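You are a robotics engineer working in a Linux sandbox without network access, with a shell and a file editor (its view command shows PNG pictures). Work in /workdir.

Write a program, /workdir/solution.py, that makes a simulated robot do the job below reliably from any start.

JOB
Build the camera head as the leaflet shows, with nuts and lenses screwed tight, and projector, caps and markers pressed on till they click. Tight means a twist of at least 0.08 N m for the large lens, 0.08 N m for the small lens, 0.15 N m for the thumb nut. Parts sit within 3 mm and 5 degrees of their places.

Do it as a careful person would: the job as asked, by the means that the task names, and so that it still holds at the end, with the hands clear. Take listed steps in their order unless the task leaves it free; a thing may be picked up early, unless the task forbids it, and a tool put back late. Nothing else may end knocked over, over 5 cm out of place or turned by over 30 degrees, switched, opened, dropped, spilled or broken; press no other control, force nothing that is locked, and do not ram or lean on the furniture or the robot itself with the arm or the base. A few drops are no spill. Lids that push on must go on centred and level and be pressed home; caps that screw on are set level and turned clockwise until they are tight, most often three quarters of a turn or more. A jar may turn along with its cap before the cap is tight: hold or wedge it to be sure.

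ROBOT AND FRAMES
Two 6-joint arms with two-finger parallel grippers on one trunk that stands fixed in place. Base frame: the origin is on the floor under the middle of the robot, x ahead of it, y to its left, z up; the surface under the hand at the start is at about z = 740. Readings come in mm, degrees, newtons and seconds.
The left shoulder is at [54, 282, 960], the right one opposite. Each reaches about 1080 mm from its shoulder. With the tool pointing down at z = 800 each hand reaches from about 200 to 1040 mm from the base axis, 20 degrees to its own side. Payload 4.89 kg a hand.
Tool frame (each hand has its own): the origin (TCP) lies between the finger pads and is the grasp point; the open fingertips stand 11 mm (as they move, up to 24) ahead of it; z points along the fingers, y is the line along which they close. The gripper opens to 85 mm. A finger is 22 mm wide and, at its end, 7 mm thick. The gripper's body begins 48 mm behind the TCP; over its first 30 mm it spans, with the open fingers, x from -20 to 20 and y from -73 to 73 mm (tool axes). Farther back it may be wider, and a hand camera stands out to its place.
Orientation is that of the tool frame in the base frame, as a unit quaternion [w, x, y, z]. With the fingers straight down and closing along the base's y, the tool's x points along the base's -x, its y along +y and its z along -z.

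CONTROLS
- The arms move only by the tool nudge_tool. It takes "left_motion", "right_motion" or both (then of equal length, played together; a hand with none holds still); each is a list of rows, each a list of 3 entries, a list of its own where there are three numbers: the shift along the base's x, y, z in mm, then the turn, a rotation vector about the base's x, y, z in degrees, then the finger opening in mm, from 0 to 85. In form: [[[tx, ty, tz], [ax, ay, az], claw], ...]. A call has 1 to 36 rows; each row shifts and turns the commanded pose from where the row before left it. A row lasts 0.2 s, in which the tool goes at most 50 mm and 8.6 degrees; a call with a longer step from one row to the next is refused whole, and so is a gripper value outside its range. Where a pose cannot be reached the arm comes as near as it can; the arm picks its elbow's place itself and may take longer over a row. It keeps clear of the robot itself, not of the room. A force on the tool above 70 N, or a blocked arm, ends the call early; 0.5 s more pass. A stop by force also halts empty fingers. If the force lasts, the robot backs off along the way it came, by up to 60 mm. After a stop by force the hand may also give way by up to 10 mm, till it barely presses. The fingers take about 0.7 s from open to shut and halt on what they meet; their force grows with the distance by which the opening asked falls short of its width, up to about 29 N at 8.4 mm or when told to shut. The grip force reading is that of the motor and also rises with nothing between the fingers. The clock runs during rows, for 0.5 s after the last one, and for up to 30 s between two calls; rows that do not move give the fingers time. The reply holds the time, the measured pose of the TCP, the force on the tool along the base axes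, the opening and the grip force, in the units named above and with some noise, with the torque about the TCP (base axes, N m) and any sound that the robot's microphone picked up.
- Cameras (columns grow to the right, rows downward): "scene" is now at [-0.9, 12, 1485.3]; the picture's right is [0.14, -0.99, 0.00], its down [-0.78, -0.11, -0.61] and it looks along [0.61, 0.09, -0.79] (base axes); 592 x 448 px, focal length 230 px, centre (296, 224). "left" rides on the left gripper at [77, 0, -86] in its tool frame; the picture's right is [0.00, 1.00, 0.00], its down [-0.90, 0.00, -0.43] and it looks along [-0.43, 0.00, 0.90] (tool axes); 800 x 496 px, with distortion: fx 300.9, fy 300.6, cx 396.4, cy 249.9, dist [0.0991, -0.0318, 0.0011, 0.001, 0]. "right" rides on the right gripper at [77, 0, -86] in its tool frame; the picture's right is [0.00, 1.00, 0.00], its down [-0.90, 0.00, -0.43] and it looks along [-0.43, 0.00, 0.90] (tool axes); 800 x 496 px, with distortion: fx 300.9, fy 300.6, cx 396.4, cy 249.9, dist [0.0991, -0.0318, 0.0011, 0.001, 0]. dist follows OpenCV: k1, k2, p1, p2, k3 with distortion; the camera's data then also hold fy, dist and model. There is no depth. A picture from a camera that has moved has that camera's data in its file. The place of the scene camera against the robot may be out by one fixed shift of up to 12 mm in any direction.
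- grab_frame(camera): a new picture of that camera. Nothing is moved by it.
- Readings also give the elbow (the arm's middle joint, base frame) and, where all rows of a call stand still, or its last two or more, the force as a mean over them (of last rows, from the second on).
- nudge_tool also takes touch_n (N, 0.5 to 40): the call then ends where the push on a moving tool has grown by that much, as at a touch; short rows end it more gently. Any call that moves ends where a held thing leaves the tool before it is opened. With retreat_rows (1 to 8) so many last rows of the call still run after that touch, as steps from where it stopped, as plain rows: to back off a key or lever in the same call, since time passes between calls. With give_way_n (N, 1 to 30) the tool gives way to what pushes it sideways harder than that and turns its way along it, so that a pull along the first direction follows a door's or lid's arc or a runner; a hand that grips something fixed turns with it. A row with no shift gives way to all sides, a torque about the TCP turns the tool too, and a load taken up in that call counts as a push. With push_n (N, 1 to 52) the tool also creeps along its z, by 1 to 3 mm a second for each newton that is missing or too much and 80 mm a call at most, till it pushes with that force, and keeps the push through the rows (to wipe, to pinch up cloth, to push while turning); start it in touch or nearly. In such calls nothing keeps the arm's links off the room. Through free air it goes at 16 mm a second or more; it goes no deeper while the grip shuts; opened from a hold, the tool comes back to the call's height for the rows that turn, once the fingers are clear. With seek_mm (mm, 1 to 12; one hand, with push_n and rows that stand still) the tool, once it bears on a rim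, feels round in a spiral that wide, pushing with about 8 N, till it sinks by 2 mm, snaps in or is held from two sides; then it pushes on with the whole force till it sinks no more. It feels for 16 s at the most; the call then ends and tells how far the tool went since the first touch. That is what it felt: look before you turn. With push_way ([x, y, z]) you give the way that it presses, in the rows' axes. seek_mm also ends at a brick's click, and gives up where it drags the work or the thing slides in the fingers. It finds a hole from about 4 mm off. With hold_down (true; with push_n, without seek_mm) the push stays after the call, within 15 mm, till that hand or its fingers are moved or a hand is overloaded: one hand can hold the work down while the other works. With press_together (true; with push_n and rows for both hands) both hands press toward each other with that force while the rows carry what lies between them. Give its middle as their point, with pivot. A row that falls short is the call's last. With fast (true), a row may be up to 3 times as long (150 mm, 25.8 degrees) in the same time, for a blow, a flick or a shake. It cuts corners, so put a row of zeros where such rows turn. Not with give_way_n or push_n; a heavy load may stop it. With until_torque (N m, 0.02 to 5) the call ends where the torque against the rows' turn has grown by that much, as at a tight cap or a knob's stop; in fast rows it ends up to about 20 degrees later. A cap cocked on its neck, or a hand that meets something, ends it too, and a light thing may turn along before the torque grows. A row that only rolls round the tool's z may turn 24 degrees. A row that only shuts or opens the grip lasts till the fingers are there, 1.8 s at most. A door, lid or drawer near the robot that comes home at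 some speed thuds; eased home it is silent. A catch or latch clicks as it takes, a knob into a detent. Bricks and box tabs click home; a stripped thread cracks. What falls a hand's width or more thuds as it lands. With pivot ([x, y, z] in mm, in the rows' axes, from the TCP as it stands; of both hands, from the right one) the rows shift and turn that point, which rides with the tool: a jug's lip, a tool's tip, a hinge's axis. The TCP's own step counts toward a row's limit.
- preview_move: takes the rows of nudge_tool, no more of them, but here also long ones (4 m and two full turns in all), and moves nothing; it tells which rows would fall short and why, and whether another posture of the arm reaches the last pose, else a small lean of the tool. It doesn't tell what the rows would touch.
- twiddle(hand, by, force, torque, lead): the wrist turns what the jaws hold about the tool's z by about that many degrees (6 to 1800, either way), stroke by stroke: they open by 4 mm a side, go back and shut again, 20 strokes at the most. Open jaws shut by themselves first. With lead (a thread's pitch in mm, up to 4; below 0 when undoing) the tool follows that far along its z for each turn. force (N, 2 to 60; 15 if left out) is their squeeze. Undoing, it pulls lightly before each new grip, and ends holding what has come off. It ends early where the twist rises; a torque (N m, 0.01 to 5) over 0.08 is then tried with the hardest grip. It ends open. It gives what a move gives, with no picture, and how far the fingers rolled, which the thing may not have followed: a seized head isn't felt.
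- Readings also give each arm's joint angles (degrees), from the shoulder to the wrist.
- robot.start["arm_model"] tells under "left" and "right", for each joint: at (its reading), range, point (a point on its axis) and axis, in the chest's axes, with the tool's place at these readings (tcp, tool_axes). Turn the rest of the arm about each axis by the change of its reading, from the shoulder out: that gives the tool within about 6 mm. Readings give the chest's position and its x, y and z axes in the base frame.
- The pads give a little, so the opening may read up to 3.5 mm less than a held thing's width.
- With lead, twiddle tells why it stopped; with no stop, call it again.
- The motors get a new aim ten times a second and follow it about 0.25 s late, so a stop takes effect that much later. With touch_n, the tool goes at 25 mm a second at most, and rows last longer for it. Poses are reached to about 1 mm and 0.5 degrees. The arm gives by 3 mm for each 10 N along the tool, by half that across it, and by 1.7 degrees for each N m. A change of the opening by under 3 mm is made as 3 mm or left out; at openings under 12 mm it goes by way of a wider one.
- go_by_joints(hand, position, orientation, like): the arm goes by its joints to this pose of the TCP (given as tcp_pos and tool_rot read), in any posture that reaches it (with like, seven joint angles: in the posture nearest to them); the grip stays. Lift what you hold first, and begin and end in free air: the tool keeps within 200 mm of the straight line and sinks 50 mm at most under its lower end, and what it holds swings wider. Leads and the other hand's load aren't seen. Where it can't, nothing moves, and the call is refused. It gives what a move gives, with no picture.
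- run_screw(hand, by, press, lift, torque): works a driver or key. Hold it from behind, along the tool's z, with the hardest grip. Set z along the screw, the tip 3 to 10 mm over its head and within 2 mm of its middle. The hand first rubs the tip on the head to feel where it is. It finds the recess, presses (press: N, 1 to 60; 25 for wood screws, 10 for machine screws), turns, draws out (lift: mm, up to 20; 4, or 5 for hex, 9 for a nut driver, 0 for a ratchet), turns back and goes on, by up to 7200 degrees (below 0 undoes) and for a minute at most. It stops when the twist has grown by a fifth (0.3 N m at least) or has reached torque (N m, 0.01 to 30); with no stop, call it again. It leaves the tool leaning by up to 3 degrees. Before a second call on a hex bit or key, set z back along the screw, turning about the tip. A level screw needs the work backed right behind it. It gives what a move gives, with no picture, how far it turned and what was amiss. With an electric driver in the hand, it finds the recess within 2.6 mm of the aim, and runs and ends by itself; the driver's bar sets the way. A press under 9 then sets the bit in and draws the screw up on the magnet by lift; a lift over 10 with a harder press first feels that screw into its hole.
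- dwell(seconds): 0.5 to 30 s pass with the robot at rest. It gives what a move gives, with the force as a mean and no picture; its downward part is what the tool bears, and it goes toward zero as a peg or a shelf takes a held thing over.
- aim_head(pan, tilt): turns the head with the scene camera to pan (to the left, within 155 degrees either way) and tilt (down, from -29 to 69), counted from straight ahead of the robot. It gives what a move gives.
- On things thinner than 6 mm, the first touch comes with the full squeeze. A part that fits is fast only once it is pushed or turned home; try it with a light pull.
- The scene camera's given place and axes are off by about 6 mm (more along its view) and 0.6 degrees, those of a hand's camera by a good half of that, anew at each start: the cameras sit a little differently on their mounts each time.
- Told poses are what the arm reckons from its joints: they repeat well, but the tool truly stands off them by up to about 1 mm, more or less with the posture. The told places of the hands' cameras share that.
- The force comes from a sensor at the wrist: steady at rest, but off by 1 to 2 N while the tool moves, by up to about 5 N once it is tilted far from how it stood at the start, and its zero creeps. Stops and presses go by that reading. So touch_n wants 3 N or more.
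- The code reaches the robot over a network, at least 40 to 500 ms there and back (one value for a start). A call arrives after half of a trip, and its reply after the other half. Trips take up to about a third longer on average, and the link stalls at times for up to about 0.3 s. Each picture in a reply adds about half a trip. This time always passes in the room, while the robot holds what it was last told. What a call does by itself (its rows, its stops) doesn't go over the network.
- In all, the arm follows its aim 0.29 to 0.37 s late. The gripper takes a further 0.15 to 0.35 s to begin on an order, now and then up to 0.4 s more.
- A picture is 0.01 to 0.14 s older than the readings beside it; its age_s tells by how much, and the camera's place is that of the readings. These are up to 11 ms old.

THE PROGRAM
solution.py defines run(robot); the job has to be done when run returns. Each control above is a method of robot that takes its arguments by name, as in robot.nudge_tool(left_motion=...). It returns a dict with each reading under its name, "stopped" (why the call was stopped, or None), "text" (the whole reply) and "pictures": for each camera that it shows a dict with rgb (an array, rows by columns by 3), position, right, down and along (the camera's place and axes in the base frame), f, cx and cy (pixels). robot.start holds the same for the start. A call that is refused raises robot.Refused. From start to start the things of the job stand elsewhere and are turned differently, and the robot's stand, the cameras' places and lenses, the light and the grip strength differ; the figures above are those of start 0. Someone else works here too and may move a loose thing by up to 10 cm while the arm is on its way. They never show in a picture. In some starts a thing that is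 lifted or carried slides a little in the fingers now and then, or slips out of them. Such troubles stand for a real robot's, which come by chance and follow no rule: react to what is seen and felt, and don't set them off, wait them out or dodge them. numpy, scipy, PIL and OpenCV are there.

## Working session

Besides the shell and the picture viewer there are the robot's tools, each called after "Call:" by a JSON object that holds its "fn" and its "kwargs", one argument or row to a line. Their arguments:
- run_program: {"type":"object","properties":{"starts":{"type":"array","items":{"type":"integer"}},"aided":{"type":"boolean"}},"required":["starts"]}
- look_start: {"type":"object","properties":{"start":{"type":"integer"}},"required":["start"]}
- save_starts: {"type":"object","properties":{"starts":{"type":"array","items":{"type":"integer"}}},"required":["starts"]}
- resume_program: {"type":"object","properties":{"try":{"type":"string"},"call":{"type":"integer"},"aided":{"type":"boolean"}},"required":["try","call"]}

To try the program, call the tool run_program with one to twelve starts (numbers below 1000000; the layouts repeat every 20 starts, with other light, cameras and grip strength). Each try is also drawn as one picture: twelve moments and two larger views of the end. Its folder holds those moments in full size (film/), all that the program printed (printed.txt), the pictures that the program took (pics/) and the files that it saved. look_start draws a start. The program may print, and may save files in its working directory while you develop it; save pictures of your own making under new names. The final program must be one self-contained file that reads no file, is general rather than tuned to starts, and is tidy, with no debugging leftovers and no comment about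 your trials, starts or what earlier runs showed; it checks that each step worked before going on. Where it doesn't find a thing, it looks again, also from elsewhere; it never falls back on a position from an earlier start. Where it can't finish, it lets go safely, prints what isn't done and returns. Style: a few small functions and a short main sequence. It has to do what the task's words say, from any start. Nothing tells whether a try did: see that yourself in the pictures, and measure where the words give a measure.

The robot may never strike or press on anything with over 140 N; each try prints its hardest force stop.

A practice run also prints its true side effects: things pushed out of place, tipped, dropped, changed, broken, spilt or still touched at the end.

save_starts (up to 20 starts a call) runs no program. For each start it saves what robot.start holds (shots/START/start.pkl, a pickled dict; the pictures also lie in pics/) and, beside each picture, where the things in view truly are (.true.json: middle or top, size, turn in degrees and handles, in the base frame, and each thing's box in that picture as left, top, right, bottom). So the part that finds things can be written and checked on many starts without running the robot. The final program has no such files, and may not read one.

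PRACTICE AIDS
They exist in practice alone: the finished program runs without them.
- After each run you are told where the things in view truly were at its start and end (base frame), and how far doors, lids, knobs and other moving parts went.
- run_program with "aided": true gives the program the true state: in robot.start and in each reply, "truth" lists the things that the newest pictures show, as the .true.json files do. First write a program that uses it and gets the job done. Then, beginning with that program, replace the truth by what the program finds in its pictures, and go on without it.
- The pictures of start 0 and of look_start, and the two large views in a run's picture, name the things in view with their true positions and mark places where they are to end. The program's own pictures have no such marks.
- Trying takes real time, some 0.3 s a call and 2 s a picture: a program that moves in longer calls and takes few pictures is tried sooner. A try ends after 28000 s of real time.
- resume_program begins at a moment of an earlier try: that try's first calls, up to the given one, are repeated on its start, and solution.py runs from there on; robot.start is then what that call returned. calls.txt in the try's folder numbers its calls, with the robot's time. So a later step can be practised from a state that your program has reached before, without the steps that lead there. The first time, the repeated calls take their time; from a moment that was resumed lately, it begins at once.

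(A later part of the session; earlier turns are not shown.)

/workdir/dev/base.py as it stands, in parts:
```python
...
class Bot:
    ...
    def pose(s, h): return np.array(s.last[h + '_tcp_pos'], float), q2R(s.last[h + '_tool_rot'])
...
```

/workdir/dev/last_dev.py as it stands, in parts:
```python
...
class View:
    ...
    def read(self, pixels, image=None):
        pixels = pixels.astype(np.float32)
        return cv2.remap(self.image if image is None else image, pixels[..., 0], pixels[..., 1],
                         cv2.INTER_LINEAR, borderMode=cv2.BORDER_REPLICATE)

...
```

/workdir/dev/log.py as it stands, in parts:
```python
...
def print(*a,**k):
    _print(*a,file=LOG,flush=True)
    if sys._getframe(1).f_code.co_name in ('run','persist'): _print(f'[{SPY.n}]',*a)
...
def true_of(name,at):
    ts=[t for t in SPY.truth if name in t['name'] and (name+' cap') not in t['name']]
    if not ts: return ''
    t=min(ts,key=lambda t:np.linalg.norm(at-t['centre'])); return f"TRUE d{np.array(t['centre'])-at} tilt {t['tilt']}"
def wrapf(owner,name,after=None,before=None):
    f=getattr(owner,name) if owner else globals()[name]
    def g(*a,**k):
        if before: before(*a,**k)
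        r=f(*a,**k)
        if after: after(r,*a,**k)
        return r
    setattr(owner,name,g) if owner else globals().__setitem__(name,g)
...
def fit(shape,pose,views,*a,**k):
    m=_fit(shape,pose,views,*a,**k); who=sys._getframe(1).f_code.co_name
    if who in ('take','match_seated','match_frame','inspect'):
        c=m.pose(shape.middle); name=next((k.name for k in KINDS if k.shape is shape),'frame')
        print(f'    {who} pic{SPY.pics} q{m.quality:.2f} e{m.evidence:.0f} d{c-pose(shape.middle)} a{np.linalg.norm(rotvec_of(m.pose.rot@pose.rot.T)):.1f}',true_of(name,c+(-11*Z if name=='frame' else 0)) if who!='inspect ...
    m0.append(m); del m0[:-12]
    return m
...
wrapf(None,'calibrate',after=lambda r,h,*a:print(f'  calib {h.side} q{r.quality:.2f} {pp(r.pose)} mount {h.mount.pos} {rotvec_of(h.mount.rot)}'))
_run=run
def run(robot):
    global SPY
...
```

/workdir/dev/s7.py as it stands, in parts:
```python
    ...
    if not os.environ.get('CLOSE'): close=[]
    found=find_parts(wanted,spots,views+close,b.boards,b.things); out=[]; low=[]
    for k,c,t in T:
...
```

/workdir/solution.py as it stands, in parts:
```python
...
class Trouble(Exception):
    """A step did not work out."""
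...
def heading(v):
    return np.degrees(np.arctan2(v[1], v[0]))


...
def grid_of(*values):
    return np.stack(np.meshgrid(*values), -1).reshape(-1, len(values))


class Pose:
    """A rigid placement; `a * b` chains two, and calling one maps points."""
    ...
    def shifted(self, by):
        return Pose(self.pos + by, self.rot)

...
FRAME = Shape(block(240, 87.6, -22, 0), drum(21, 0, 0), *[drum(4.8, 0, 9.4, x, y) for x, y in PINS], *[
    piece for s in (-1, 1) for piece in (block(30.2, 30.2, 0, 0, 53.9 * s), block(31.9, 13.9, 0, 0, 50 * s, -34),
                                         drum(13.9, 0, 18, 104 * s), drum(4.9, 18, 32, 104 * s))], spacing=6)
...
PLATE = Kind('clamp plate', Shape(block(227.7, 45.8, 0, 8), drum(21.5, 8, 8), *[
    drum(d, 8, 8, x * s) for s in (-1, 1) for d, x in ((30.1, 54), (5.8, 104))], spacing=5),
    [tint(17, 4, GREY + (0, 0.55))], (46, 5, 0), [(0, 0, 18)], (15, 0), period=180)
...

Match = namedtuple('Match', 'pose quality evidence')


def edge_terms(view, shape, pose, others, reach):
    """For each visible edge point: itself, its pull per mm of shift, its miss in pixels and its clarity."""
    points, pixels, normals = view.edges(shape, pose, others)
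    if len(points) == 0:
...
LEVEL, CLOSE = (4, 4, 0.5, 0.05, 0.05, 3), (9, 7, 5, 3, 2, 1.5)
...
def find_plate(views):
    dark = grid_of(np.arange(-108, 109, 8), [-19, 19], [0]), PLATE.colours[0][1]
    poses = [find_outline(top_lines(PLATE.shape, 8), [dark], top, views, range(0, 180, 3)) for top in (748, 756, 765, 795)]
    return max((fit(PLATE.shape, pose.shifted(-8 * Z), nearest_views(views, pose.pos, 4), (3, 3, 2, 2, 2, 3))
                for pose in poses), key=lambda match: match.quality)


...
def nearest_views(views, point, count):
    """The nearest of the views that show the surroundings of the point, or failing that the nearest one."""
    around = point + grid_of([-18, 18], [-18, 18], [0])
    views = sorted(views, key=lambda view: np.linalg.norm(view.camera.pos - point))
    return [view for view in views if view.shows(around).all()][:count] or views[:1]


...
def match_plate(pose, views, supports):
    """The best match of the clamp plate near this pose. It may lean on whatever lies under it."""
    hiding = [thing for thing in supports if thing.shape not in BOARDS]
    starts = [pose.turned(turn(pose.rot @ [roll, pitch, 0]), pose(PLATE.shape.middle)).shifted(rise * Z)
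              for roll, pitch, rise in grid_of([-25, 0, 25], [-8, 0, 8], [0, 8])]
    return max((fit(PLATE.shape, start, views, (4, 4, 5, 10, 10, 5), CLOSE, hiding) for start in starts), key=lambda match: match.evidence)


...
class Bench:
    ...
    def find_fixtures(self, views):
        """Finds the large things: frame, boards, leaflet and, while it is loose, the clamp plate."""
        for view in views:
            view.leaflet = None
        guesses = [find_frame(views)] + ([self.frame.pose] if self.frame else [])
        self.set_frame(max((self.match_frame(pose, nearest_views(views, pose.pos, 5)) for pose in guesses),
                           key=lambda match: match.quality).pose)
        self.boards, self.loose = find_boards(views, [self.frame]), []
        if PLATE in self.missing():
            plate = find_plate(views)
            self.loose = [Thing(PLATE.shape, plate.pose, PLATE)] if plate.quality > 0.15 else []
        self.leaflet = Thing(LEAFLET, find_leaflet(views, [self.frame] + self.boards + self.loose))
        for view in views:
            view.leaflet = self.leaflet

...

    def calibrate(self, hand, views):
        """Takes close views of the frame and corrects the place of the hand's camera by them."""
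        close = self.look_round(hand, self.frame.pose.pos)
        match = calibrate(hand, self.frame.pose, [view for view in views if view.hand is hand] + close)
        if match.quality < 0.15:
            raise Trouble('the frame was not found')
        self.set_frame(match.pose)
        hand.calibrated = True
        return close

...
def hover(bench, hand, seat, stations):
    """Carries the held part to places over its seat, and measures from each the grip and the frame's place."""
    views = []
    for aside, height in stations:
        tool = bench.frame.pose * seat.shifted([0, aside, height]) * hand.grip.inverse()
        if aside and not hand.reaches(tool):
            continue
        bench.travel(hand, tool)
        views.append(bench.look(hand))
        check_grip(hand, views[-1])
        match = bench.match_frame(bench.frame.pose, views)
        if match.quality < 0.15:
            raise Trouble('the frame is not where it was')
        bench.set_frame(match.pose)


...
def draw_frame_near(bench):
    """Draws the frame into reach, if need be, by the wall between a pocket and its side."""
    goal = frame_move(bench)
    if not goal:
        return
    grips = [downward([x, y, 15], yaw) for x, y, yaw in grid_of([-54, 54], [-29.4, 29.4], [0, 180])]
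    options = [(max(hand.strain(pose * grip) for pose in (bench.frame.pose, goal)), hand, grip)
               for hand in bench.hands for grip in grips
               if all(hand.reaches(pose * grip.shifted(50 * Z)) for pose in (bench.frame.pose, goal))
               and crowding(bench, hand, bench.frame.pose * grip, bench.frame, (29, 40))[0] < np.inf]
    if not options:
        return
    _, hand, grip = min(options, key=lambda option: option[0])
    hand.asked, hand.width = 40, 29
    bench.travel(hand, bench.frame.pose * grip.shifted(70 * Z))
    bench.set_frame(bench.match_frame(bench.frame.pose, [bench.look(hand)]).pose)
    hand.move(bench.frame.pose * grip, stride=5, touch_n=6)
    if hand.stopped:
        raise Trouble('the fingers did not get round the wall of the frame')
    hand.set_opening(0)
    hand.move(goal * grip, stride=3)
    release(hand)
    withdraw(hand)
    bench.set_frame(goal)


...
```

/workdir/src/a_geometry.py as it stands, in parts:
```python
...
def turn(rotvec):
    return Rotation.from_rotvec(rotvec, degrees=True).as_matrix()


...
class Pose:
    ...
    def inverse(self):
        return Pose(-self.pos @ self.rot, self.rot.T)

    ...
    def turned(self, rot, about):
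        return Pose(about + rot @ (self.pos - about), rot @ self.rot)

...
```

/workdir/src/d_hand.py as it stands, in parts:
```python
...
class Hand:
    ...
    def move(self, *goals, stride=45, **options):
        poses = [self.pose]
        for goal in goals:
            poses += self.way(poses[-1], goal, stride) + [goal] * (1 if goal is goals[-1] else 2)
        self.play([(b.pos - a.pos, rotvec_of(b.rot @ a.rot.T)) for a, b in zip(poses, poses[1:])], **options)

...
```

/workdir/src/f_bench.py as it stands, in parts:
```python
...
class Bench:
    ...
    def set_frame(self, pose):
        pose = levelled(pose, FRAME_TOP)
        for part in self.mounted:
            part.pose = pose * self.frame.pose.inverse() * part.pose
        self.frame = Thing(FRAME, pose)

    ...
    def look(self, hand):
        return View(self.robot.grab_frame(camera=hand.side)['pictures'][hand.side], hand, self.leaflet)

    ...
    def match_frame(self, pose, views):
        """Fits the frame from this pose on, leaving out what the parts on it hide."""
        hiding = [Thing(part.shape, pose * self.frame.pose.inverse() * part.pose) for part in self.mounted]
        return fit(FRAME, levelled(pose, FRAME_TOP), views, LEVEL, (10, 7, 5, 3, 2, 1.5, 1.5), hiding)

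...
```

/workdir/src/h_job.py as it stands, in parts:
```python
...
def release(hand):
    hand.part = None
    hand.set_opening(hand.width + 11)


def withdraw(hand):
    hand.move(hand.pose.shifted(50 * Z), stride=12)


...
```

```bash
cd /workdir && cat > dev/ed.py <<'EOF'
def sub(f,a,b):
    f='/workdir/src/'+[x for x in __import__('os').listdir('/workdir/src') if x.startswith(f)][0]
    s=open(f).read(); assert s.count(a)==1,(f,a,s.count(a)); open(f,'w').write(s.replace(a,b))
EOF
cd dev && python3 - <<'EOF'
from ed import sub
sub('e',"    core = pose(0.7 * shape.skin + 0.3 * shape.middle)\n","    core = pose(shape.middle + np.multiply.outer([0.3, 0.7], shape.skin - shape.middle))\n")
sub('e',"matches.append((match.evidence * len(kind.colours) * 0.4 ** doubts, part))","matches.append((match.evidence * match.quality * len(kind.colours) * 0.3 ** doubts, part))")
sub('h',"""    hand.move(goal * grip, stride=3)
    release(hand)
    withdraw(hand)
    bench.set_frame(goal)
""","""    for _ in range(3):
        hand.move(goal * bench.frame.pose.inverse() * hand.pose, stride=3)
        views, lagging = [bench.look(hand)], [goal.turned(turn(lag * Z), hand.pose.pos) for lag in range(-16, 17, 4)]
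        match = max((bench.match_frame(pose, views) for pose in lagging), key=lambda match: match.quality)
        bench.set_frame(match.pose)
        if hand.stopped or match.quality < 0.25:
            break
    release(hand)
    withdraw(hand)
""")
sub('g',"""    if not transfers:
        raise""","""    if not transfers:
        bench.doubted.append(part)
        raise""")
EOF
sed -i 's/find_parts(wanted,spots,views+close,b.boards,b.things)/find_parts(wanted,spots,views+close,b.boards,b.things,[])/' s7.py
grep -h "match_frame" ../runs/02[234]_start*/log.txt | awk '{print substr($3,2)}' | sort -n | uniq -c | head -24 | tr '\n' ';'; echo
grep -B1 "match_frame" ../runs/02[234]_start*/log.txt | grep -A1 "grip pic" | grep -E "match_frame pic[0-9]+ q0.[012]" | cut -c9-120 | head -30
(CLOSE=1 python3 s7.py 024_start{60,67,69,79,76,78} > /tmp/a.txt 2>&1 &  CLOSE=1 python3 s7.py 024_start{70,75,66,63,71,73} > /tmp/b.txt 2>&1; wait) ; cat /tmp/a.txt /tmp/b.txt
```

```text
      1 0.08;      1 0.10;      1 0.11;      2 0.16;      1 0.17;      1 0.19;      1 0.21;      1 0.22;      1 0.23;      1 0.26;      1 0.27;      3 0.31;      3 0.33;      4 0.34;      2 0.35;      3 0.36;      6 0.37;      3 0.38;      7 0.39;      7 0.40;      4 0.41;     12 0.42;      8 0.43;     18 0.44;
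024_start78/log.txt:    match_frame pic27 q0.16 e22 d[-0.2 -2.5  0. ] a1.5 TRUE d[ 9.3 -3.8 -0. ] tilt 0
024_start78/log.txt:    match_frame pic28 q0.16 e16 d[ 1.  -0.2 -0. ] a0.6 TRUE d[ 8.3 -3.6  0. ] tilt 0
024_start78/log.txt:    match_frame pic29 q0.17 e26 d[ 0.9 -0.3  0. ] a0.5 TRUE d[ 7.3 -3.2 -0. ] tilt 0
024_start78/log.txt:    match_frame pic30 q0.19 e24 d[ 2.5 -0.5  0. ] a1.4 TRUE d[ 4.9 -2.7 -0. ] tilt 0
024_start78/log.txt:    match_frame pic31 q0.21 e34 d[ 2.1 -0.8  0. ] a1.1 TRUE d[ 2.8 -1.9 -0. ] tilt 0
024_start78/log.txt:    match_frame pic32 q0.23 e32 d[ 2.8 -0.8  0.1] a1.6 TRUE d[-0.  -1.1 -0.1] tilt 0
024_start60 40s    low: []
024_start67 40s    low: []
024_start69 46s    low: []
024_start79 40s    low: []
024_start76 35s    low: []
024_start78 36s    low: []
024_start70 52s    low: []
024_start75 36s    low: []
024_start66 55s    low: []
024_start63 45s    low: []
024_start71 39s    low: []
024_start73 38s    low: []
```

```bash
cd /workdir/dev && python3 - <<'EOF'
from ed import sub
sub('f',"""    def calibrate(self, hand, views):""","""    def measure_frame(self, expected, views):
        \"\"\"Measures the frame's place, trying all round the expected pose if it is not right there.\"\"\"
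        match = self.match_frame(expected, views)
        if match.quality < 0.3:
            match = best_of(self.match_frame(expected * Pose([x, y, 0], turn(yaw * Z)), views)
                            for x, y, yaw in grid_of([-8, 0, 8], [-8, 0, 8], range(-12, 13, 6)))
        if match.quality < 0.22:
            raise Trouble('the frame is not where it was')
        self.set_frame(match.pose)

    def calibrate(self, hand, views):""")
sub('f',"""        self.set_frame(max((self.match_frame(pose, nearest_views(views, pose.pos, 5)) for pose in guesses),
                           key=lambda match: match.quality).pose)
""","""        self.set_frame(best_of(self.match_frame(pose, nearest_views(views, pose.pos, 5)) for pose in guesses).pose)
""")
sub('c',"""Match = namedtuple('Match', 'pose quality evidence')
""","""Match = namedtuple('Match', 'pose quality evidence')


def best_of(matches):
    return max(matches, key=lambda match: match.quality)
""")
sub('e',"""    return max((fit(PLATE.shape, pose.shifted(-8 * Z), nearest_views(views, pose.pos, 4), (3, 3, 2, 2, 2, 3))
                for pose in poses), key=lambda match: match.quality)
""","""    return best_of(fit(PLATE.shape, pose.shifted(-8 * Z), nearest_views(views, pose.pos, 4), (3, 3, 2, 2, 2, 3)) for pose in poses)
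""")
sub('e',"""    return max((fit(PLATE.shape, start, views, (4, 4, 5, 10, 10, 5), CLOSE, hiding) for start in starts), key=lambda match: match.evidence)
""","""    return best_of(fit(PLATE.shape, start, views, (4, 4, 5, 10, 10, 5), CLOSE, hiding) for start in starts)
""")
sub('h',"""        match = bench.match_frame(bench.frame.pose, views)
        if match.quality < 0.15:
            raise Trouble('the frame is not where it was')
        bench.set_frame(match.pose)
""","""        bench.measure_frame(bench.frame.pose, views)
""")
sub('h',"""    bench.set_frame(bench.match_frame(bench.frame.pose, [bench.look(hand)]).pose)
""","""    bench.measure_frame(bench.frame.pose, [bench.look(hand)])
""")
sub('h',"""    for _ in range(3):
        hand.move(goal * bench.frame.pose.inverse() * hand.pose, stride=3)
        views, lagging = [bench.look(hand)], [goal.turned(turn(lag * Z), hand.pose.pos) for lag in range(-16, 17, 4)]
        match = max((bench.match_frame(pose, views) for pose in lagging), key=lambda match: match.quality)
        bench.set_frame(match.pose)
        if hand.stopped or match.quality < 0.25:
            break
    release(hand)
    withdraw(hand)
""","""    try:
        for _ in range(3):  # the frame lags behind the fingers
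            hand.move(goal * bench.frame.pose.inverse() * hand.pose, stride=3)
            bench.measure_frame(goal, [bench.look(hand)])
    finally:
        release(hand)
        withdraw(hand)
""")
EOF
cd /workdir && python3 - <<'EOF'
s=open('dev/log.py').read()
s=s.replace("    if who in ('take','match_seated','match_frame','inspect'):","    if who in ('take','match_seated','match_frame','inspect') and sys._getframe(2).f_code.co_name!='<genexpr>':")
s=s.replace("_run=run\n","wrapf(Bench,'measure_frame',after=lambda r,b,e,v:print(f'    FRAME OFF {b.frame.pose.pos-e.pos} {heading(b.frame.pose.rot[:,0])-heading(e.rot[:,0]):.1f}',true_of('frame',b.frame.pose.pos-11*Z)) if np.linalg.norm(b.frame.pose.pos-e.pos)>4 else None)\n_run=run\n")
open('dev/log.py','w').write(s)
EOF
grep -h -A14 "== dot projector" runs/024_start*/log.txt | grep "inspected" | awk '{print $(NF-0), $0}' | grep -o "\] tilt [0-9]* TRUE.*tilt [0-9]*" | awk '{print $3,$NF}' | sort | uniq -c
cat src/*.py dev/log.py > solution.py && python3 -c "import solution" && rm -f log.txt
```

```text
     11 0 0
     13 90 90
```

Call:
{"fn": "run_program", "kwargs": {
  "starts": [81,82,84,85,88,92,94,97,98,83,99,58],
  "aided": true
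}}

```text
start 81: the program ran to its end; ended at 1556 s after 462 calls; force stops 0; side effects: none; picture: runs/025_start81/film.png
truly, at the start (base frame, mm): camera head frame middle [731.0, 39.0, 767.0], turned -10.0 degrees; blue camera middle [855.0, -75.0, 760.0], turned -7.0 degrees; red camera middle [872.0, 156.0, 760.0], turned -55.0 degrees; clamp plate middle [796.0, -261.0, 761.0], turned -92.0 degrees; large lens middle [742.0, 213.0, 768.0], turned -81.0 degrees; large lens cap middle [563.0, 99.0, 745.0], turned -21.0 degrees; small lens middle [806.0, 243.0, 764.0], turned -147.0 degrees; small lens cap middle [654.0, 251.0, 751.0], turned -166.0 degrees; dot projector middle [538.0, -19.0, 750.0], turned -4.0 degrees; thumb nut middle [611.0, -222.0, 747.0], turned -22.0 degrees; thumb nut middle [703.0, -78.0, 747.0], turned 163.0 degrees; tracking marker middle [600.0, -305.0, 748.0], turned 27.0 degrees; tracking marker middle [875.0, -182.0, 748.0], turned 123.0 degrees; tracking marker middle [862.0, -250.0, 748.0], turned 3.0 degrees; parts board middle [734.0, -259.0, 748.0], turned -92.0 degrees; parts board middle [756.0, 305.0, 746.0], turned -85.0 degrees
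truly, at the end (base frame, mm): camera head frame middle [728.0, 41.0, 767.0], turned -9.0 degrees; blue camera middle [675.0, 49.0, 770.0], turned 81.0 degrees; red camera middle [781.0, 32.0, 770.0], turned -100.0 degrees; clamp plate middle [728.0, 41.0, 784.0], turned 171.0 degrees; large lens middle [675.0, 49.0, 807.0], turned -165.0 degrees; large lens cap middle [675.0, 49.0, 826.0], turned 30.0 degrees; small lens middle [781.0, 32.0, 803.0], turned -156.0 degrees; small lens cap middle [781.0, 32.0, 818.0], turned 169.0 degrees; dot projector middle [728.0, 41.0, 770.0], turned 180.0 degrees; thumb nut middle [831.0, 24.0, 795.0], turned -63.0 degrees; thumb nut middle [625.0, 57.0, 795.0], turned -106.0 degrees; tracking marker middle [801.0, -7.0, 784.0], turned -107.0 degrees; tracking marker middle [655.0, 88.0, 784.0], turned -142.0 degrees; tracking marker middle [759.0, 71.0, 784.0], turned 38.0 degrees
[462] all parts are mounted
[462] END calls 462 pics 114 t 1556 cpu 148

start 82: the program ran to its end; ended at 1135 s after 400 calls; force stops 0; side effects: none; picture: runs/025_start82/film.png
truly, at the start (base frame, mm): camera head frame middle [665.0, 69.0, 767.0], turned -110.0 degrees; blue camera middle [412.0, 172.0, 760.0], turned -122.0 degrees; red camera middle [530.0, 56.0, 760.0], turned 127.0 degrees; clamp plate middle [712.0, -208.0, 761.0], turned -77.0 degrees; large lens middle [616.0, 251.0, 768.0], turned -16.0 degrees; large lens cap middle [770.0, 509.0, 745.0], turned -127.0 degrees; small lens middle [803.0, 428.0, 756.0], turned 92.0 degrees; small lens cap middle [468.0, 263.0, 745.0], turned 166.0 degrees; dot projector middle [497.0, 138.0, 750.0], turned 166.0 degrees; thumb nut middle [418.0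, -118.0, 747.0], turned 164.0 degrees; thumb nut middle [554.0, -15.0, 747.0], turned 83.0 degrees; tracking marker middle [646.0, -177.0, 756.0], turned 132.0 degrees; tracking marker middle [612.0, -245.0, 756.0], turned 60.0 degrees; tracking marker middle [663.0, -274.0, 756.0], turned 25.0 degrees; parts board middle [652.0, -221.0, 748.0], turned -77.0 degrees; parts board middle [630.0, 335.0, 746.0], turned -90.0 degrees
truly, at the end (base frame, mm): camera head frame middle [661.0, 68.0, 767.0], turned -109.0 degrees; blue camera middle [679.0, 118.0, 770.0], turned -109.0 degrees; red camera middle [643.0, 17.0, 770.0], turned 161.0 degrees; clamp plate middle [595.0, 94.0, 744.0], turned 71.0 degrees; large lens middle [616.0, 251.0, 768.0], turned -16.0 degrees; large lens cap middle [770.0, 509.0, 745.0], turned -127.0 degrees; small lens middle [803.0, 428.0, 756.0], turned 92.0 degrees; small lens cap middle [468.0, 263.0, 745.0], turned 166.0 degrees; dot projector middle [661.0, 68.0, 770.0], turned -147.0 degrees; thumb nut middle [418.0, -118.0, 747.0], turned 164.0 degrees; thumb nut middle [515.0, -19.0, 747.0], turned 171.0 degrees; tracking marker middle [646.0, -177.0, 756.0], turned 130.0 degrees; tracking marker middle [612.0, -245.0, 756.0], turned 58.0 degrees; tracking marker middle [663.0, -275.0, 756.0], turned 24.0 degrees
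[153] the clamp plate slipped out of the fingers; looking again
[187] the clamp plate is out of reach; looking again
[222] the clamp plate is out of reach; looking again
[257] the clamp plate is out of reach; looking again
[292] the clamp plate is out of reach; looking again
[327] the clamp plate is out of reach; looking again
[362] the clamp plate is out of reach; looking again
[397] the clamp plate is out of reach; looking again
[400] not done: clamp plate, thumb nut, thumb nut, large lens, small lens, large lens cap, small lens cap, tracking marker, tracking marker, tracking marker
[400] END calls 400 pics 162 t 1135 cpu 717

start 84: the program ran to its end; ended at 1624 s after 480 calls; force stops 0; side effects: none; picture: runs/025_start84/film.png
truly, at the start (base frame, mm): camera head frame middle [636.0, 7.0, 767.0], turned 2.0 degrees; blue camera middle [907.0, 377.0, 760.0], turned -20.0 degrees; red camera middle [525.0, 282.0, 760.0], turned 104.0 degrees; clamp plate middle [712.0, -225.0, 761.0], turned -84.0 degrees; large lens middle [616.0, 284.0, 768.0], turned -43.0 degrees; large lens cap middle [712.0, 141.0, 745.0], turned -164.0 degrees; small lens middle [585.0, 154.0, 756.0], turned 58.0 degrees; small lens cap middle [598.0, 431.0, 745.0], turned 98.0 degrees; dot projector middle [471.0, 125.0, 750.0], turned -176.0 degrees; thumb nut middle [800.0, -63.0, 747.0], turned -50.0 degrees; thumb nut middle [579.0, -263.0, 755.0], turned -34.0 degrees; tracking marker middle [522.0, 93.0, 748.0], turned -159.0 degrees; tracking marker middle [651.0, -386.0, 748.0], turned -3.0 degrees; tracking marker middle [626.0, -310.0, 756.0], turned 77.0 degrees; parts board middle [680.0, 285.0, 746.0], turned -90.0 degrees; parts board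 middle [650.0, -232.0, 748.0], turned -84.0 degrees
truly, at the end (base frame, mm): camera head frame middle [636.0, 8.0, 767.0], turned 2.0 degrees; blue camera middle [583.0, 6.0, 770.0], turned -88.0 degrees; red camera middle [690.0, 10.0, 770.0], turned 92.0 degrees; clamp plate middle [637.0, 8.0, 784.0], turned 2.0 degrees; large lens middle [583.0, 6.0, 807.0], turned -130.0 degrees; large lens cap middle [583.0, 6.0, 826.0], turned 138.0 degrees; small lens middle [690.0, 10.0, 803.0], turned 45.0 degrees; small lens cap middle [690.0, 10.0, 818.0], turned 68.0 degrees; dot projector middle [636.0, 8.0, 770.0], turned -167.0 degrees; thumb nut middle [532.0, 4.0, 795.0], turned 44.0 degrees; thumb nut middle [740.0, 11.0, 795.0], turned -43.0 degrees; tracking marker middle [555.0, 40.0, 784.0], turned -85.0 degrees; tracking marker middle [717.0, -25.0, 784.0], turned -82.0 degrees; tracking marker middle [661.0, 43.0, 784.0], turned 135.0 degrees
[167] the thumb nut has moved; looking again
[480] all parts are mounted
[480] END calls 480 pics 127 t 1624 cpu 187

start 85: the program ran to its end; ended at 1577 s after 489 calls; force stops 0; side effects: none; picture: runs/025_start85/film.png
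truly, at the start (base frame, mm): camera head frame middle [712.0, 39.0, 767.0], turned -87.0 degrees; blue camera middle [859.0, -72.0, 760.0], turned 4.0 degrees; red camera middle [827.0, 49.0, 760.0], turned 135.0 degrees; clamp plate middle [792.0, -245.0, 761.0], turned -90.0 degrees; large lens middle [869.0, 399.0, 760.0], turned 115.0 degrees; large lens cap middle [553.0, 143.0, 745.0], turned -73.0 degrees; small lens middle [842.0, 274.0, 756.0], turned 152.0 degrees; small lens cap middle [743.0, 466.0, 745.0], turned -18.0 degrees; dot projector middle [668.0, 402.0, 758.0], turned -20.0 degrees; thumb nut middle [578.0, 21.0, 747.0], turned -73.0 degrees; thumb nut middle [631.0, -355.0, 755.0], turned -179.0 degrees; tracking marker middle [629.0, 102.0, 748.0], turned -34.0 degrees; tracking marker middle [606.0, -105.0, 748.0], turned -149.0 degrees; tracking marker middle [585.0, -152.0, 748.0], turned -174.0 degrees; parts board middle [664.0, 309.0, 746.0], turned -91.0 degrees; parts board middle [730.0, -245.0, 748.0], turned -90.0 degrees
truly, at the end (base frame, mm): camera head frame middle [711.0, 41.0, 767.0], turned -86.0 degrees; blue camera middle [708.0, 95.0, 770.0], turned 4.0 degrees; red camera middle [715.0, -13.0, 770.0], turned -177.0 degrees; clamp plate middle [712.0, 40.0, 784.0], turned -86.0 degrees; large lens middle [708.0, 95.0, 807.0], turned 104.0 degrees; large lens cap middle [708.0, 95.0, 826.0], turned -85.0 degrees; small lens middle [715.0, -13.0, 803.0], turned 141.0 degrees; small lens cap middle [715.0, -13.0, 818.0], turned -60.0 degrees; dot projector middle [711.0, 41.0, 770.0], turned -36.0 degrees; thumb nut middle [705.0, 145.0, 795.0], turned -32.0 degrees; thumb nut middle [717.0, -63.0, 795.0],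 turned 134.0 degrees; tracking marker middle [741.0, 123.0, 784.0], turned -21.0 degrees; tracking marker middle [681.0, -41.0, 784.0], turned 149.0 degrees
[258] the fingers did not close on the small lens; looking again
[489] all parts are mounted
[489] END calls 489 pics 127 t 1576 cpu 164

start 88: the program ran to its end; ended at 1649 s after 504 calls; force stops 0; side effects: none; picture: runs/025_start88/film.png
truly, at the start (base frame, mm): camera head frame middle [573.0, 9.0, 767.0], turned 40.0 degrees; blue camera middle [868.0, 267.0, 760.0], turned 88.0 degrees; red camera middle [752.0, 226.0, 768.0], turned 83.0 degrees; clamp plate middle [742.0, -295.0, 761.0], turned -90.0 degrees; large lens middle [547.0, 409.0, 760.0], turned 167.0 degrees; large lens cap middle [668.0, 198.0, 753.0], turned 149.0 degrees; small lens middle [498.0, 187.0, 756.0], turned 112.0 degrees; small lens cap middle [573.0, 269.0, 751.0], turned -153.0 degrees; dot projector middle [837.0, 157.0, 750.0], turned -34.0 degrees; thumb nut middle [753.0, 74.0, 747.0], turned -161.0 degrees; thumb nut middle [826.0, -205.0, 747.0], turned -88.0 degrees; tracking marker middle [623.0, -261.0, 756.0], turned -170.0 degrees; tracking marker middle [790.0, -78.0, 748.0], turned 57.0 degrees; tracking marker middle [541.0, -192.0, 748.0], turned -33.0 degrees; parts board middle [680.0, 235.0, 746.0], turned -90.0 degrees; parts board middle [680.0, -295.0, 748.0], turned -90.0 degrees
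truly, at the end (base frame, mm): camera head frame middle [572.0, 9.0, 767.0], turned 40.0 degrees; blue camera middle [531.0, -26.0, 770.0], turned 40.0 degrees; red camera middle [613.0, 44.0, 770.0], turned 40.0 degrees; clamp plate middle [572.0, 9.0, 784.0], turned 40.0 degrees; large lens middle [531.0, -26.0, 807.0], turned 103.0 degrees; large lens cap middle [531.0, -26.0, 826.0], turned 100.0 degrees; small lens middle [613.0, 44.0, 803.0], turned 92.0 degrees; small lens cap middle [613.0, 44.0, 818.0], turned -114.0 degrees; dot projector middle [572.0, 9.0, 770.0], turned 62.0 degrees; thumb nut middle [492.0, -58.0, 795.0], turned 114.0 degrees; thumb nut middle [651.0, 77.0, 795.0], turned -88.0 degrees; tracking marker middle [655.0, 34.0, 784.0], turned 103.0 degrees; tracking marker middle [569.0, 53.0, 784.0], turned -113.0 degrees; tracking marker middle [488.0, -16.0, 784.0], turned -178.0 degrees
[370] the tracking marker has moved; looking again
[504] all parts are mounted
[504] END calls 504 pics 130 t 1649 cpu 180

start 92: the program ran to its end; ended at 2058 s after 643 calls; force stops 0; side effects: none; picture: runs/025_start92/film.png
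truly, at the start (base frame, mm): camera head frame middle [627.0, -40.0, 767.0], turned 176.0 degrees; blue camera middle [600.0, 60.0, 760.0], turned 75.0 degrees; red camera middle [581.0, 164.0, 760.0], turned -25.0 degrees; clamp plate middle [810.0, -265.0, 761.0], turned -87.0 degrees; large lens middle [669.0, 52.0, 760.0], turned -4.0 degrees; large lens cap middle [912.0, 228.0, 745.0], turned -20.0 degrees; small lens middle [808.0, -36.0, 756.0], turned -11.0 degrees; small lens cap middle [669.0, 343.0, 751.0], turned -66.0 degrees; dot projector middle [822.0, 79.0, 750.0], turned 72.0 degrees; thumb nut middle [573.0, -309.0, 747.0], turned 108.0 degrees; thumb nut middle [514.0, -287.0, 747.0], turned -77.0 degrees; tracking marker middle [593.0, -170.0, 748.0], turned 20.0 degrees; tracking marker middle [700.0, -164.0, 756.0], turned -173.0 degrees; tracking marker middle [782.0, -91.0, 748.0], turned 36.0 degrees; parts board middle [730.0, 235.0, 746.0], turned -90.0 degrees; parts board middle [748.0, -268.0, 748.0], turned -87.0 degrees
truly, at the end (base frame, mm): camera head frame middle [625.0, -39.0, 767.0], turned 176.0 degrees; blue camera middle [679.0, -43.0, 770.0], turned 86.0 degrees; red camera middle [572.0, -36.0, 770.0], turned -94.0 degrees; clamp plate middle [625.0, -40.0, 784.0], turned -4.0 degrees; large lens middle [679.0, -43.0, 807.0], turned -8.0 degrees; large lens cap middle [679.0, -43.0, 826.0], turned -42.0 degrees; small lens middle [572.0, -36.0, 803.0], turned 70.0 degrees; small lens cap middle [572.0, -36.0, 818.0], turned 125.0 degrees; dot projector middle [625.0, -39.0, 770.0], turned 26.0 degrees; thumb nut middle [729.0, -47.0, 795.0], turned 94.0 degrees; thumb nut middle [521.0, -32.0, 795.0], turned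 -171.0 degrees; tracking marker middle [597.0, -73.0, 784.0], turned 9.0 degrees; tracking marker middle [548.0, 1.0, 784.0], turned -88.0 degrees; tracking marker middle [702.0, -80.0, 784.0], turned -144.0 degrees
[107] the dot projector slipped out of the fingers; looking again
[167] the dot projector slipped out of the fingers; looking again
[203] the dot projector is not where it was; looking again
[643] all parts are mounted
[643] END calls 643 pics 179 t 2057 cpu 377

start 94: the program ran to its end; ended at 1590 s after 516 calls; force stops 0; side effects: none; picture: runs/025_start94/film.png
truly, at the start (base frame, mm): camera head frame middle [770.0, 80.0, 767.0], turned -90.0 degrees; blue camera middle [699.0, 482.0, 760.0], turned -111.0 degrees; red camera middle [587.0, 192.0, 760.0], turned 103.0 degrees; clamp plate middle [794.0, -227.0, 761.0], turned -99.0 degrees; large lens middle [611.0, 409.0, 760.0], turned 116.0 degrees; large lens cap middle [925.0, 446.0, 745.0], turned 16.0 degrees; small lens middle [798.0, 311.0, 764.0], turned 89.0 degrees; small lens cap middle [738.0, 342.0, 753.0], turned 62.0 degrees; dot projector middle [922.0, 179.0, 750.0], turned -180.0 degrees; thumb nut middle [848.0, 123.0, 747.0], turned -63.0 degrees; thumb nut middle [890.0, -120.0, 747.0], turned -129.0 degrees; tracking marker middle [633.0, -5.0, 748.0], turned 7.0 degrees; tracking marker middle [879.0, 19.0, 748.0], turned -58.0 degrees; tracking marker middle [725.0, -301.0, 756.0], turned 42.0 degrees; parts board middle [733.0, -218.0, 748.0], turned -99.0 degrees; parts board middle [780.0, 335.0, 746.0], turned -90.0 degrees
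truly, at the end (base frame, mm): camera head frame middle [771.0, 80.0, 767.0], turned -89.0 degrees; blue camera middle [770.0, 134.0, 770.0], turned -89.0 degrees; red camera middle [772.0, 27.0, 770.0], turned 91.0 degrees; clamp plate middle [771.0, 81.0, 784.0], turned 91.0 degrees; large lens middle [770.0, 134.0, 807.0], turned 118.0 degrees; large lens cap middle [770.0, 134.0, 826.0], turned 2.0 degrees; small lens middle [772.0, 27.0, 803.0], turned 60.0 degrees; small lens cap middle [772.0, 27.0, 818.0], turned 33.0 degrees; dot projector middle [771.0, 80.0, 770.0], turned 99.0 degrees; thumb nut middle [769.0, 184.0, 795.0], turned -35.0 degrees; thumb nut middle [773.0, -24.0, 795.0], turned 166.0 degrees; tracking marker middle [807.0, 55.0, 784.0], turned 11.0 degrees; tracking marker middle [804.0, 161.0, 784.0], turned 163.0 degrees; tracking marker middle [738.0, 0.0, 784.0], turned -42.0 degrees
[75] the red camera is not where it was; looking again
[516] all parts are mounted
[516] END calls 516 pics 134 t 1590 cpu 196

start 97: the program ran to its end; ended at 1826 s after 607 calls; force stops 0; side effects: none; picture: runs/025_start97/film.png
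truly, at the start (base frame, mm): camera head frame middle [844.0, 77.0, 767.0], turned -90.0 degrees; blue camera middle [747.0, 200.0, 760.0], turned 77.0 degrees; red camera middle [904.0, 263.0, 768.0], turned -89.0 degrees; clamp plate middle [915.0, -201.0, 761.0], turned -80.0 degrees; large lens middle [642.0, 83.0, 760.0], turned 83.0 degrees; large lens cap middle [734.0, 472.0, 750.0], turned -107.0 degrees; small lens middle [779.0, 371.0, 764.0], turned -86.0 degrees; small lens cap middle [734.0, 391.0, 753.0], turned -175.0 degrees; dot projector middle [952.0, 180.0, 750.0], turned -70.0 degrees; thumb nut middle [810.0, -253.0, 755.0], turned -19.0 degrees; thumb nut middle [725.0, 86.0, 747.0], turned -174.0 degrees; tracking marker middle [738.0, -120.0, 752.0], turned 152.0 degrees; tracking marker middle [715.0, -153.0, 748.0], turned 82.0 degrees; tracking marker middle [681.0, -32.0, 748.0], turned -171.0 degrees; parts board middle [854.0, -212.0, 748.0], turned -80.0 degrees
truly, at the end (base frame, mm): camera head frame middle [826.0, 88.0, 767.0], turned -91.0 degrees; blue camera middle [826.0, 142.0, 770.0], turned -1.0 degrees; red camera middle [825.0, 34.0, 770.0], turned -92.0 degrees; clamp plate middle [827.0, 88.0, 784.0], turned -91.0 degrees; large lens middle [826.0, 142.0, 807.0], turned 97.0 degrees; large lens cap middle [826.0, 142.0, 826.0], turned -67.0 degrees; small lens middle [825.0, 34.0, 803.0], turned -117.0 degrees; small lens cap middle [825.0, 34.0, 818.0], turned 154.0 degrees; dot projector middle [826.0, 88.0, 770.0], turned 171.0 degrees; thumb nut middle [825.0, -16.0, 795.0], turned -87.0 degrees; thumb nut middle [827.0, 192.0, 795.0], turned -143.0 degrees; tracking marker middle [861.0, 62.0, 784.0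], turned -11.0 degrees; tracking marker middle [790.0, 8.0, 784.0], turned -131.0 degrees; tracking marker middle [862.0, 168.0, 784.0], turned -124.0 degrees
[71] the blue camera slipped out of the fingers; looking again
[512] no tracking marker was found; looking again
[607] all parts are mounted
[607] END calls 607 pics 170 t 1826 cpu 270

start 98: the program ran to its end; ended at 1865 s after 560 calls; force stops 0; side effects: none; picture: runs/025_start98/film.png
truly, at the start (base frame, mm): camera head frame middle [865.0, -9.0, 767.0], turned 59.0 degrees; blue camera middle [863.0, 331.0, 768.0], turned 173.0 degrees; red camera middle [989.0, 308.0, 760.0], turned -104.0 degrees; clamp plate middle [859.0, -356.0, 761.0], turned -104.0 degrees; large lens middle [1004.0, 368.0, 760.0], turned -49.0 degrees; large lens cap middle [626.0, 160.0, 745.0], turned 160.0 degrees; small lens middle [698.0, 97.0, 756.0], turned 35.0 degrees; small lens cap middle [764.0, 282.0, 753.0], turned -38.0 degrees; dot projector middle [720.0, 373.0, 750.0], turned 103.0 degrees; thumb nut middle [753.0, -312.0, 755.0], turned -27.0 degrees; thumb nut middle [708.0, -100.0, 747.0], turned -97.0 degrees; tracking marker middle [947.0, -258.0, 748.0], turned -106.0 degrees; tracking marker middle [660.0, -439.0, 748.0], turned -145.0 degrees; tracking marker middle [570.0, -426.0, 748.0], turned -123.0 degrees; parts board middle [798.0, -341.0, 748.0], turned -104.0 degrees; parts board middle [830.0, 235.0, 746.0], turned -90.0 degrees
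truly, at the end (base frame, mm): camera head frame middle [826.0, 6.0, 767.0], turned 81.0 degrees; blue camera middle [818.0, -48.0, 770.0], turned 171.0 degrees; red camera middle [834.0, 59.0, 770.0], turned -99.0 degrees; clamp plate middle [826.0, 5.0, 784.0], turned 81.0 degrees; large lens middle [818.0, -48.0, 807.0], turned -69.0 degrees; large lens cap middle [818.0, -48.0, 826.0], turned 106.0 degrees; small lens middle [834.0, 59.0, 803.0], turned 57.0 degrees; small lens cap middle [834.0, 59.0, 818.0], turned -32.0 degrees; dot projector middle [826.0, 6.0, 770.0], turned 17.0 degrees; thumb nut middle [841.0, 108.0, 795.0], turned 18.0 degrees; tracking marker middle [779.0, -68.0, 784.0], turned 104.0 degrees; tracking marker middle [795.0, 36.0, 784.0], turned 83.0 degrees; tracking marker middle [872.0, 79.0, 784.0], turned 8.0 degrees
[560] all parts are mounted
[560] END calls 560 pics 139 t 1865 cpu 163

start 83: the program ran to its end; ended at 1815 s after 485 calls; force stops 0; side effects: none; picture: runs/025_start83/film.png
truly, at the start (base frame, mm): camera head frame middle [745.0, 182.0, 767.0], turned -17.0 degrees; blue camera middle [743.0, 291.0, 768.0], turned 81.0 degrees; red camera middle [680.0, 464.0, 768.0], turned 69.0 degrees; clamp plate middle [799.0, -153.0, 761.0], turned -95.0 degrees; large lens middle [700.0, 66.0, 760.0], turned -14.0 degrees; large lens cap middle [649.0, 581.0, 745.0], turned 90.0 degrees; small lens middle [628.0, 306.0, 764.0], turned 165.0 degrees; small lens cap middle [807.0, 541.0, 745.0], turned -18.0 degrees; dot projector middle [690.0, 327.0, 758.0], turned 157.0 degrees; thumb nut middle [581.0, 105.0, 747.0], turned -150.0 degrees; thumb nut middle [756.0, 74.0, 747.0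], turned -117.0 degrees; tracking marker middle [567.0, -152.0, 748.0], turned -84.0 degrees; tracking marker middle [589.0, -209.0, 748.0], turned -108.0 degrees; tracking marker middle [757.0, 11.0, 748.0], turned -25.0 degrees; parts board middle [738.0, -148.0, 748.0], turned -95.0 degrees; parts board middle [708.0, 384.0, 746.0], turned -86.0 degrees
truly, at the end (base frame, mm): camera head frame middle [742.0, 182.0, 767.0], turned -16.0 degrees; blue camera middle [690.0, 197.0, 770.0], turned 164.0 degrees; red camera middle [794.0, 167.0, 770.0], turned 74.0 degrees; clamp plate middle [742.0, 182.0, 784.0], turned -16.0 degrees; large lens middle [690.0, 197.0, 807.0], turned 89.0 degrees; large lens cap middle [690.0, 197.0, 826.0], turned 131.0 degrees; small lens middle [794.0, 167.0, 803.0], turned 148.0 degrees; small lens cap middle [794.0, 167.0, 818.0], turned -49.0 degrees; dot projector middle [742.0, 182.0, 770.0], turned 100.0 degrees; thumb nut middle [642.0, 211.0, 795.0], turned -53.0 degrees; thumb nut middle [842.0, 154.0, 795.0], turned -124.0 degrees; tracking marker middle [777.0, 209.0, 784.0], turned 44.0 degrees; tracking marker middle [809.0, 127.0, 784.0], turned 100.0 degrees; tracking marker middle [675.0, 238.0, 784.0], turned -173.0 degrees
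[277] the large lens cap has moved; looking again
[485] all parts are mounted
[485] END calls 485 pics 126 t 1815 cpu 164

start 99: the program ran to its end; ended at 1699 s after 515 calls; force stops 0; side effects: none; picture: runs/025_start99/film.png
truly, at the start (base frame, mm): camera head frame middle [564.0, 112.0, 767.0], turned 15.0 degrees; blue camera middle [559.0, 223.0, 760.0], turned 55.0 degrees; red camera middle [646.0, 243.0, 760.0], turned 121.0 degrees; clamp plate middle [692.0, -145.0, 761.0], turned -90.0 degrees; large lens middle [419.0, 336.0, 760.0], turned 76.0 degrees; large lens cap middle [562.0, 490.0, 752.0], turned -167.0 degrees; small lens middle [702.0, 521.0, 756.0], turned 61.0 degrees; small lens cap middle [757.0, 375.0, 750.0], turned 104.0 degrees; dot projector middle [714.0, 233.0, 750.0], turned -57.0 degrees; thumb nut middle [444.0, -143.0, 747.0], turned 161.0 degrees; thumb nut middle [755.0, 133.0, 747.0], turned -75.0 degrees; tracking marker middle [526.0, 35.0, 748.0], turned -16.0 degrees; tracking marker middle [774.0, -180.0, 748.0], turned -46.0 degrees; tracking marker middle [777.0, -137.0, 748.0], turned -138.0 degrees; parts board middle [630.0, -145.0, 748.0], turned -90.0 degrees; parts board middle [645.0, 390.0, 746.0], turned -94.0 degrees
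truly, at the end (base frame, mm): camera head frame middle [564.0, 111.0, 767.0], turned 14.0 degrees; blue camera middle [511.0, 98.0, 770.0], turned 14.0 degrees; red camera middle [616.0, 123.0, 770.0], turned 104.0 degrees; clamp plate middle [564.0, 111.0, 784.0], turned -166.0 degrees; large lens middle [511.0, 98.0, 807.0], turned 0.0 degrees; large lens cap middle [511.0, 98.0, 826.0], turned 167.0 degrees; small lens middle [616.0, 123.0, 803.0], turned -64.0 degrees; small lens cap middle [616.0, 123.0, 818.0], turned 88.0 degrees; dot projector middle [564.0, 111.0, 770.0], turned 165.0 degrees; thumb nut middle [463.0, 86.0, 795.0], turned 56.0 degrees; thumb nut middle [665.0, 135.0, 795.0], turned -104.0 degrees; tracking marker middle [478.0, 126.0, 784.0], turned 119.0 degrees; tracking marker middle [650.0, 96.0, 784.0], turned -143.0 degrees; tracking marker middle [581.0, 151.0, 784.0], turned -113.0 degrees
[257] the small lens slipped out of the fingers; looking again
[515] all parts are mounted
[515] END calls 515 pics 134 t 1699 cpu 251

start 58: the program ran to its end; ended at 2203 s after 680 calls; force stops 0; side effects: none; picture: runs/025_start58/film.png
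truly, at the start (base frame, mm): camera head frame middle [865.0, -9.0, 767.0], turned 59.0 degrees; blue camera middle [863.0, 331.0, 768.0], turned 173.0 degrees; red camera middle [989.0, 308.0, 760.0], turned -104.0 degrees; clamp plate middle [859.0, -356.0, 761.0], turned -104.0 degrees; large lens middle [1004.0, 368.0, 760.0], turned -49.0 degrees; large lens cap middle [626.0, 160.0, 745.0], turned 160.0 degrees; small lens middle [698.0, 97.0, 756.0], turned 35.0 degrees; small lens cap middle [764.0, 282.0, 753.0], turned -38.0 degrees; dot projector middle [720.0, 373.0, 750.0], turned 103.0 degrees; thumb nut middle [753.0, -312.0, 755.0], turned -27.0 degrees; thumb nut middle [708.0, -100.0, 747.0], turned -97.0 degrees; tracking marker middle [947.0, -258.0, 748.0], turned -106.0 degrees; tracking marker middle [660.0, -439.0, 748.0], turned -145.0 degrees; tracking marker middle [570.0, -426.0, 748.0], turned -123.0 degrees; parts board middle [830.0, 235.0, 746.0], turned -90.0 degrees; parts board middle [798.0, -341.0, 748.0], turned -104.0 degrees
truly, at the end (base frame, mm): camera head frame middle [827.0, 6.0, 767.0], turned 81.0 degrees; blue camera middle [819.0, -47.0, 770.0], turned 171.0 degrees; red camera middle [835.0, 59.0, 770.0], turned -99.0 degrees; clamp plate middle [827.0, 6.0, 784.0], turned 81.0 degrees; large lens middle [819.0, -47.0, 807.0], turned -76.0 degrees; large lens cap middle [819.0, -47.0, 826.0], turned 121.0 degrees; small lens middle [835.0, 59.0, 803.0], turned 54.0 degrees; small lens cap middle [835.0, 59.0, 818.0], turned -46.0 degrees; dot projector middle [827.0, 6.0, 770.0], turned -56.0 degrees; thumb nut middle [843.0, 109.0, 795.0], turned 20.0 degrees; tracking marker middle [780.0, -67.0, 784.0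], turned 147.0 degrees; tracking marker middle [796.0, 37.0, 784.0], turned 21.0 degrees; tracking marker middle [873.0, 80.0, 784.0], turned 15.0 degrees
[133] the dot projector slipped out of the fingers; looking again
[492] the tracking marker is not in its place; looking again
[680] all parts are mounted
[680] END calls 680 pics 183 t 2203 cpu 326
```

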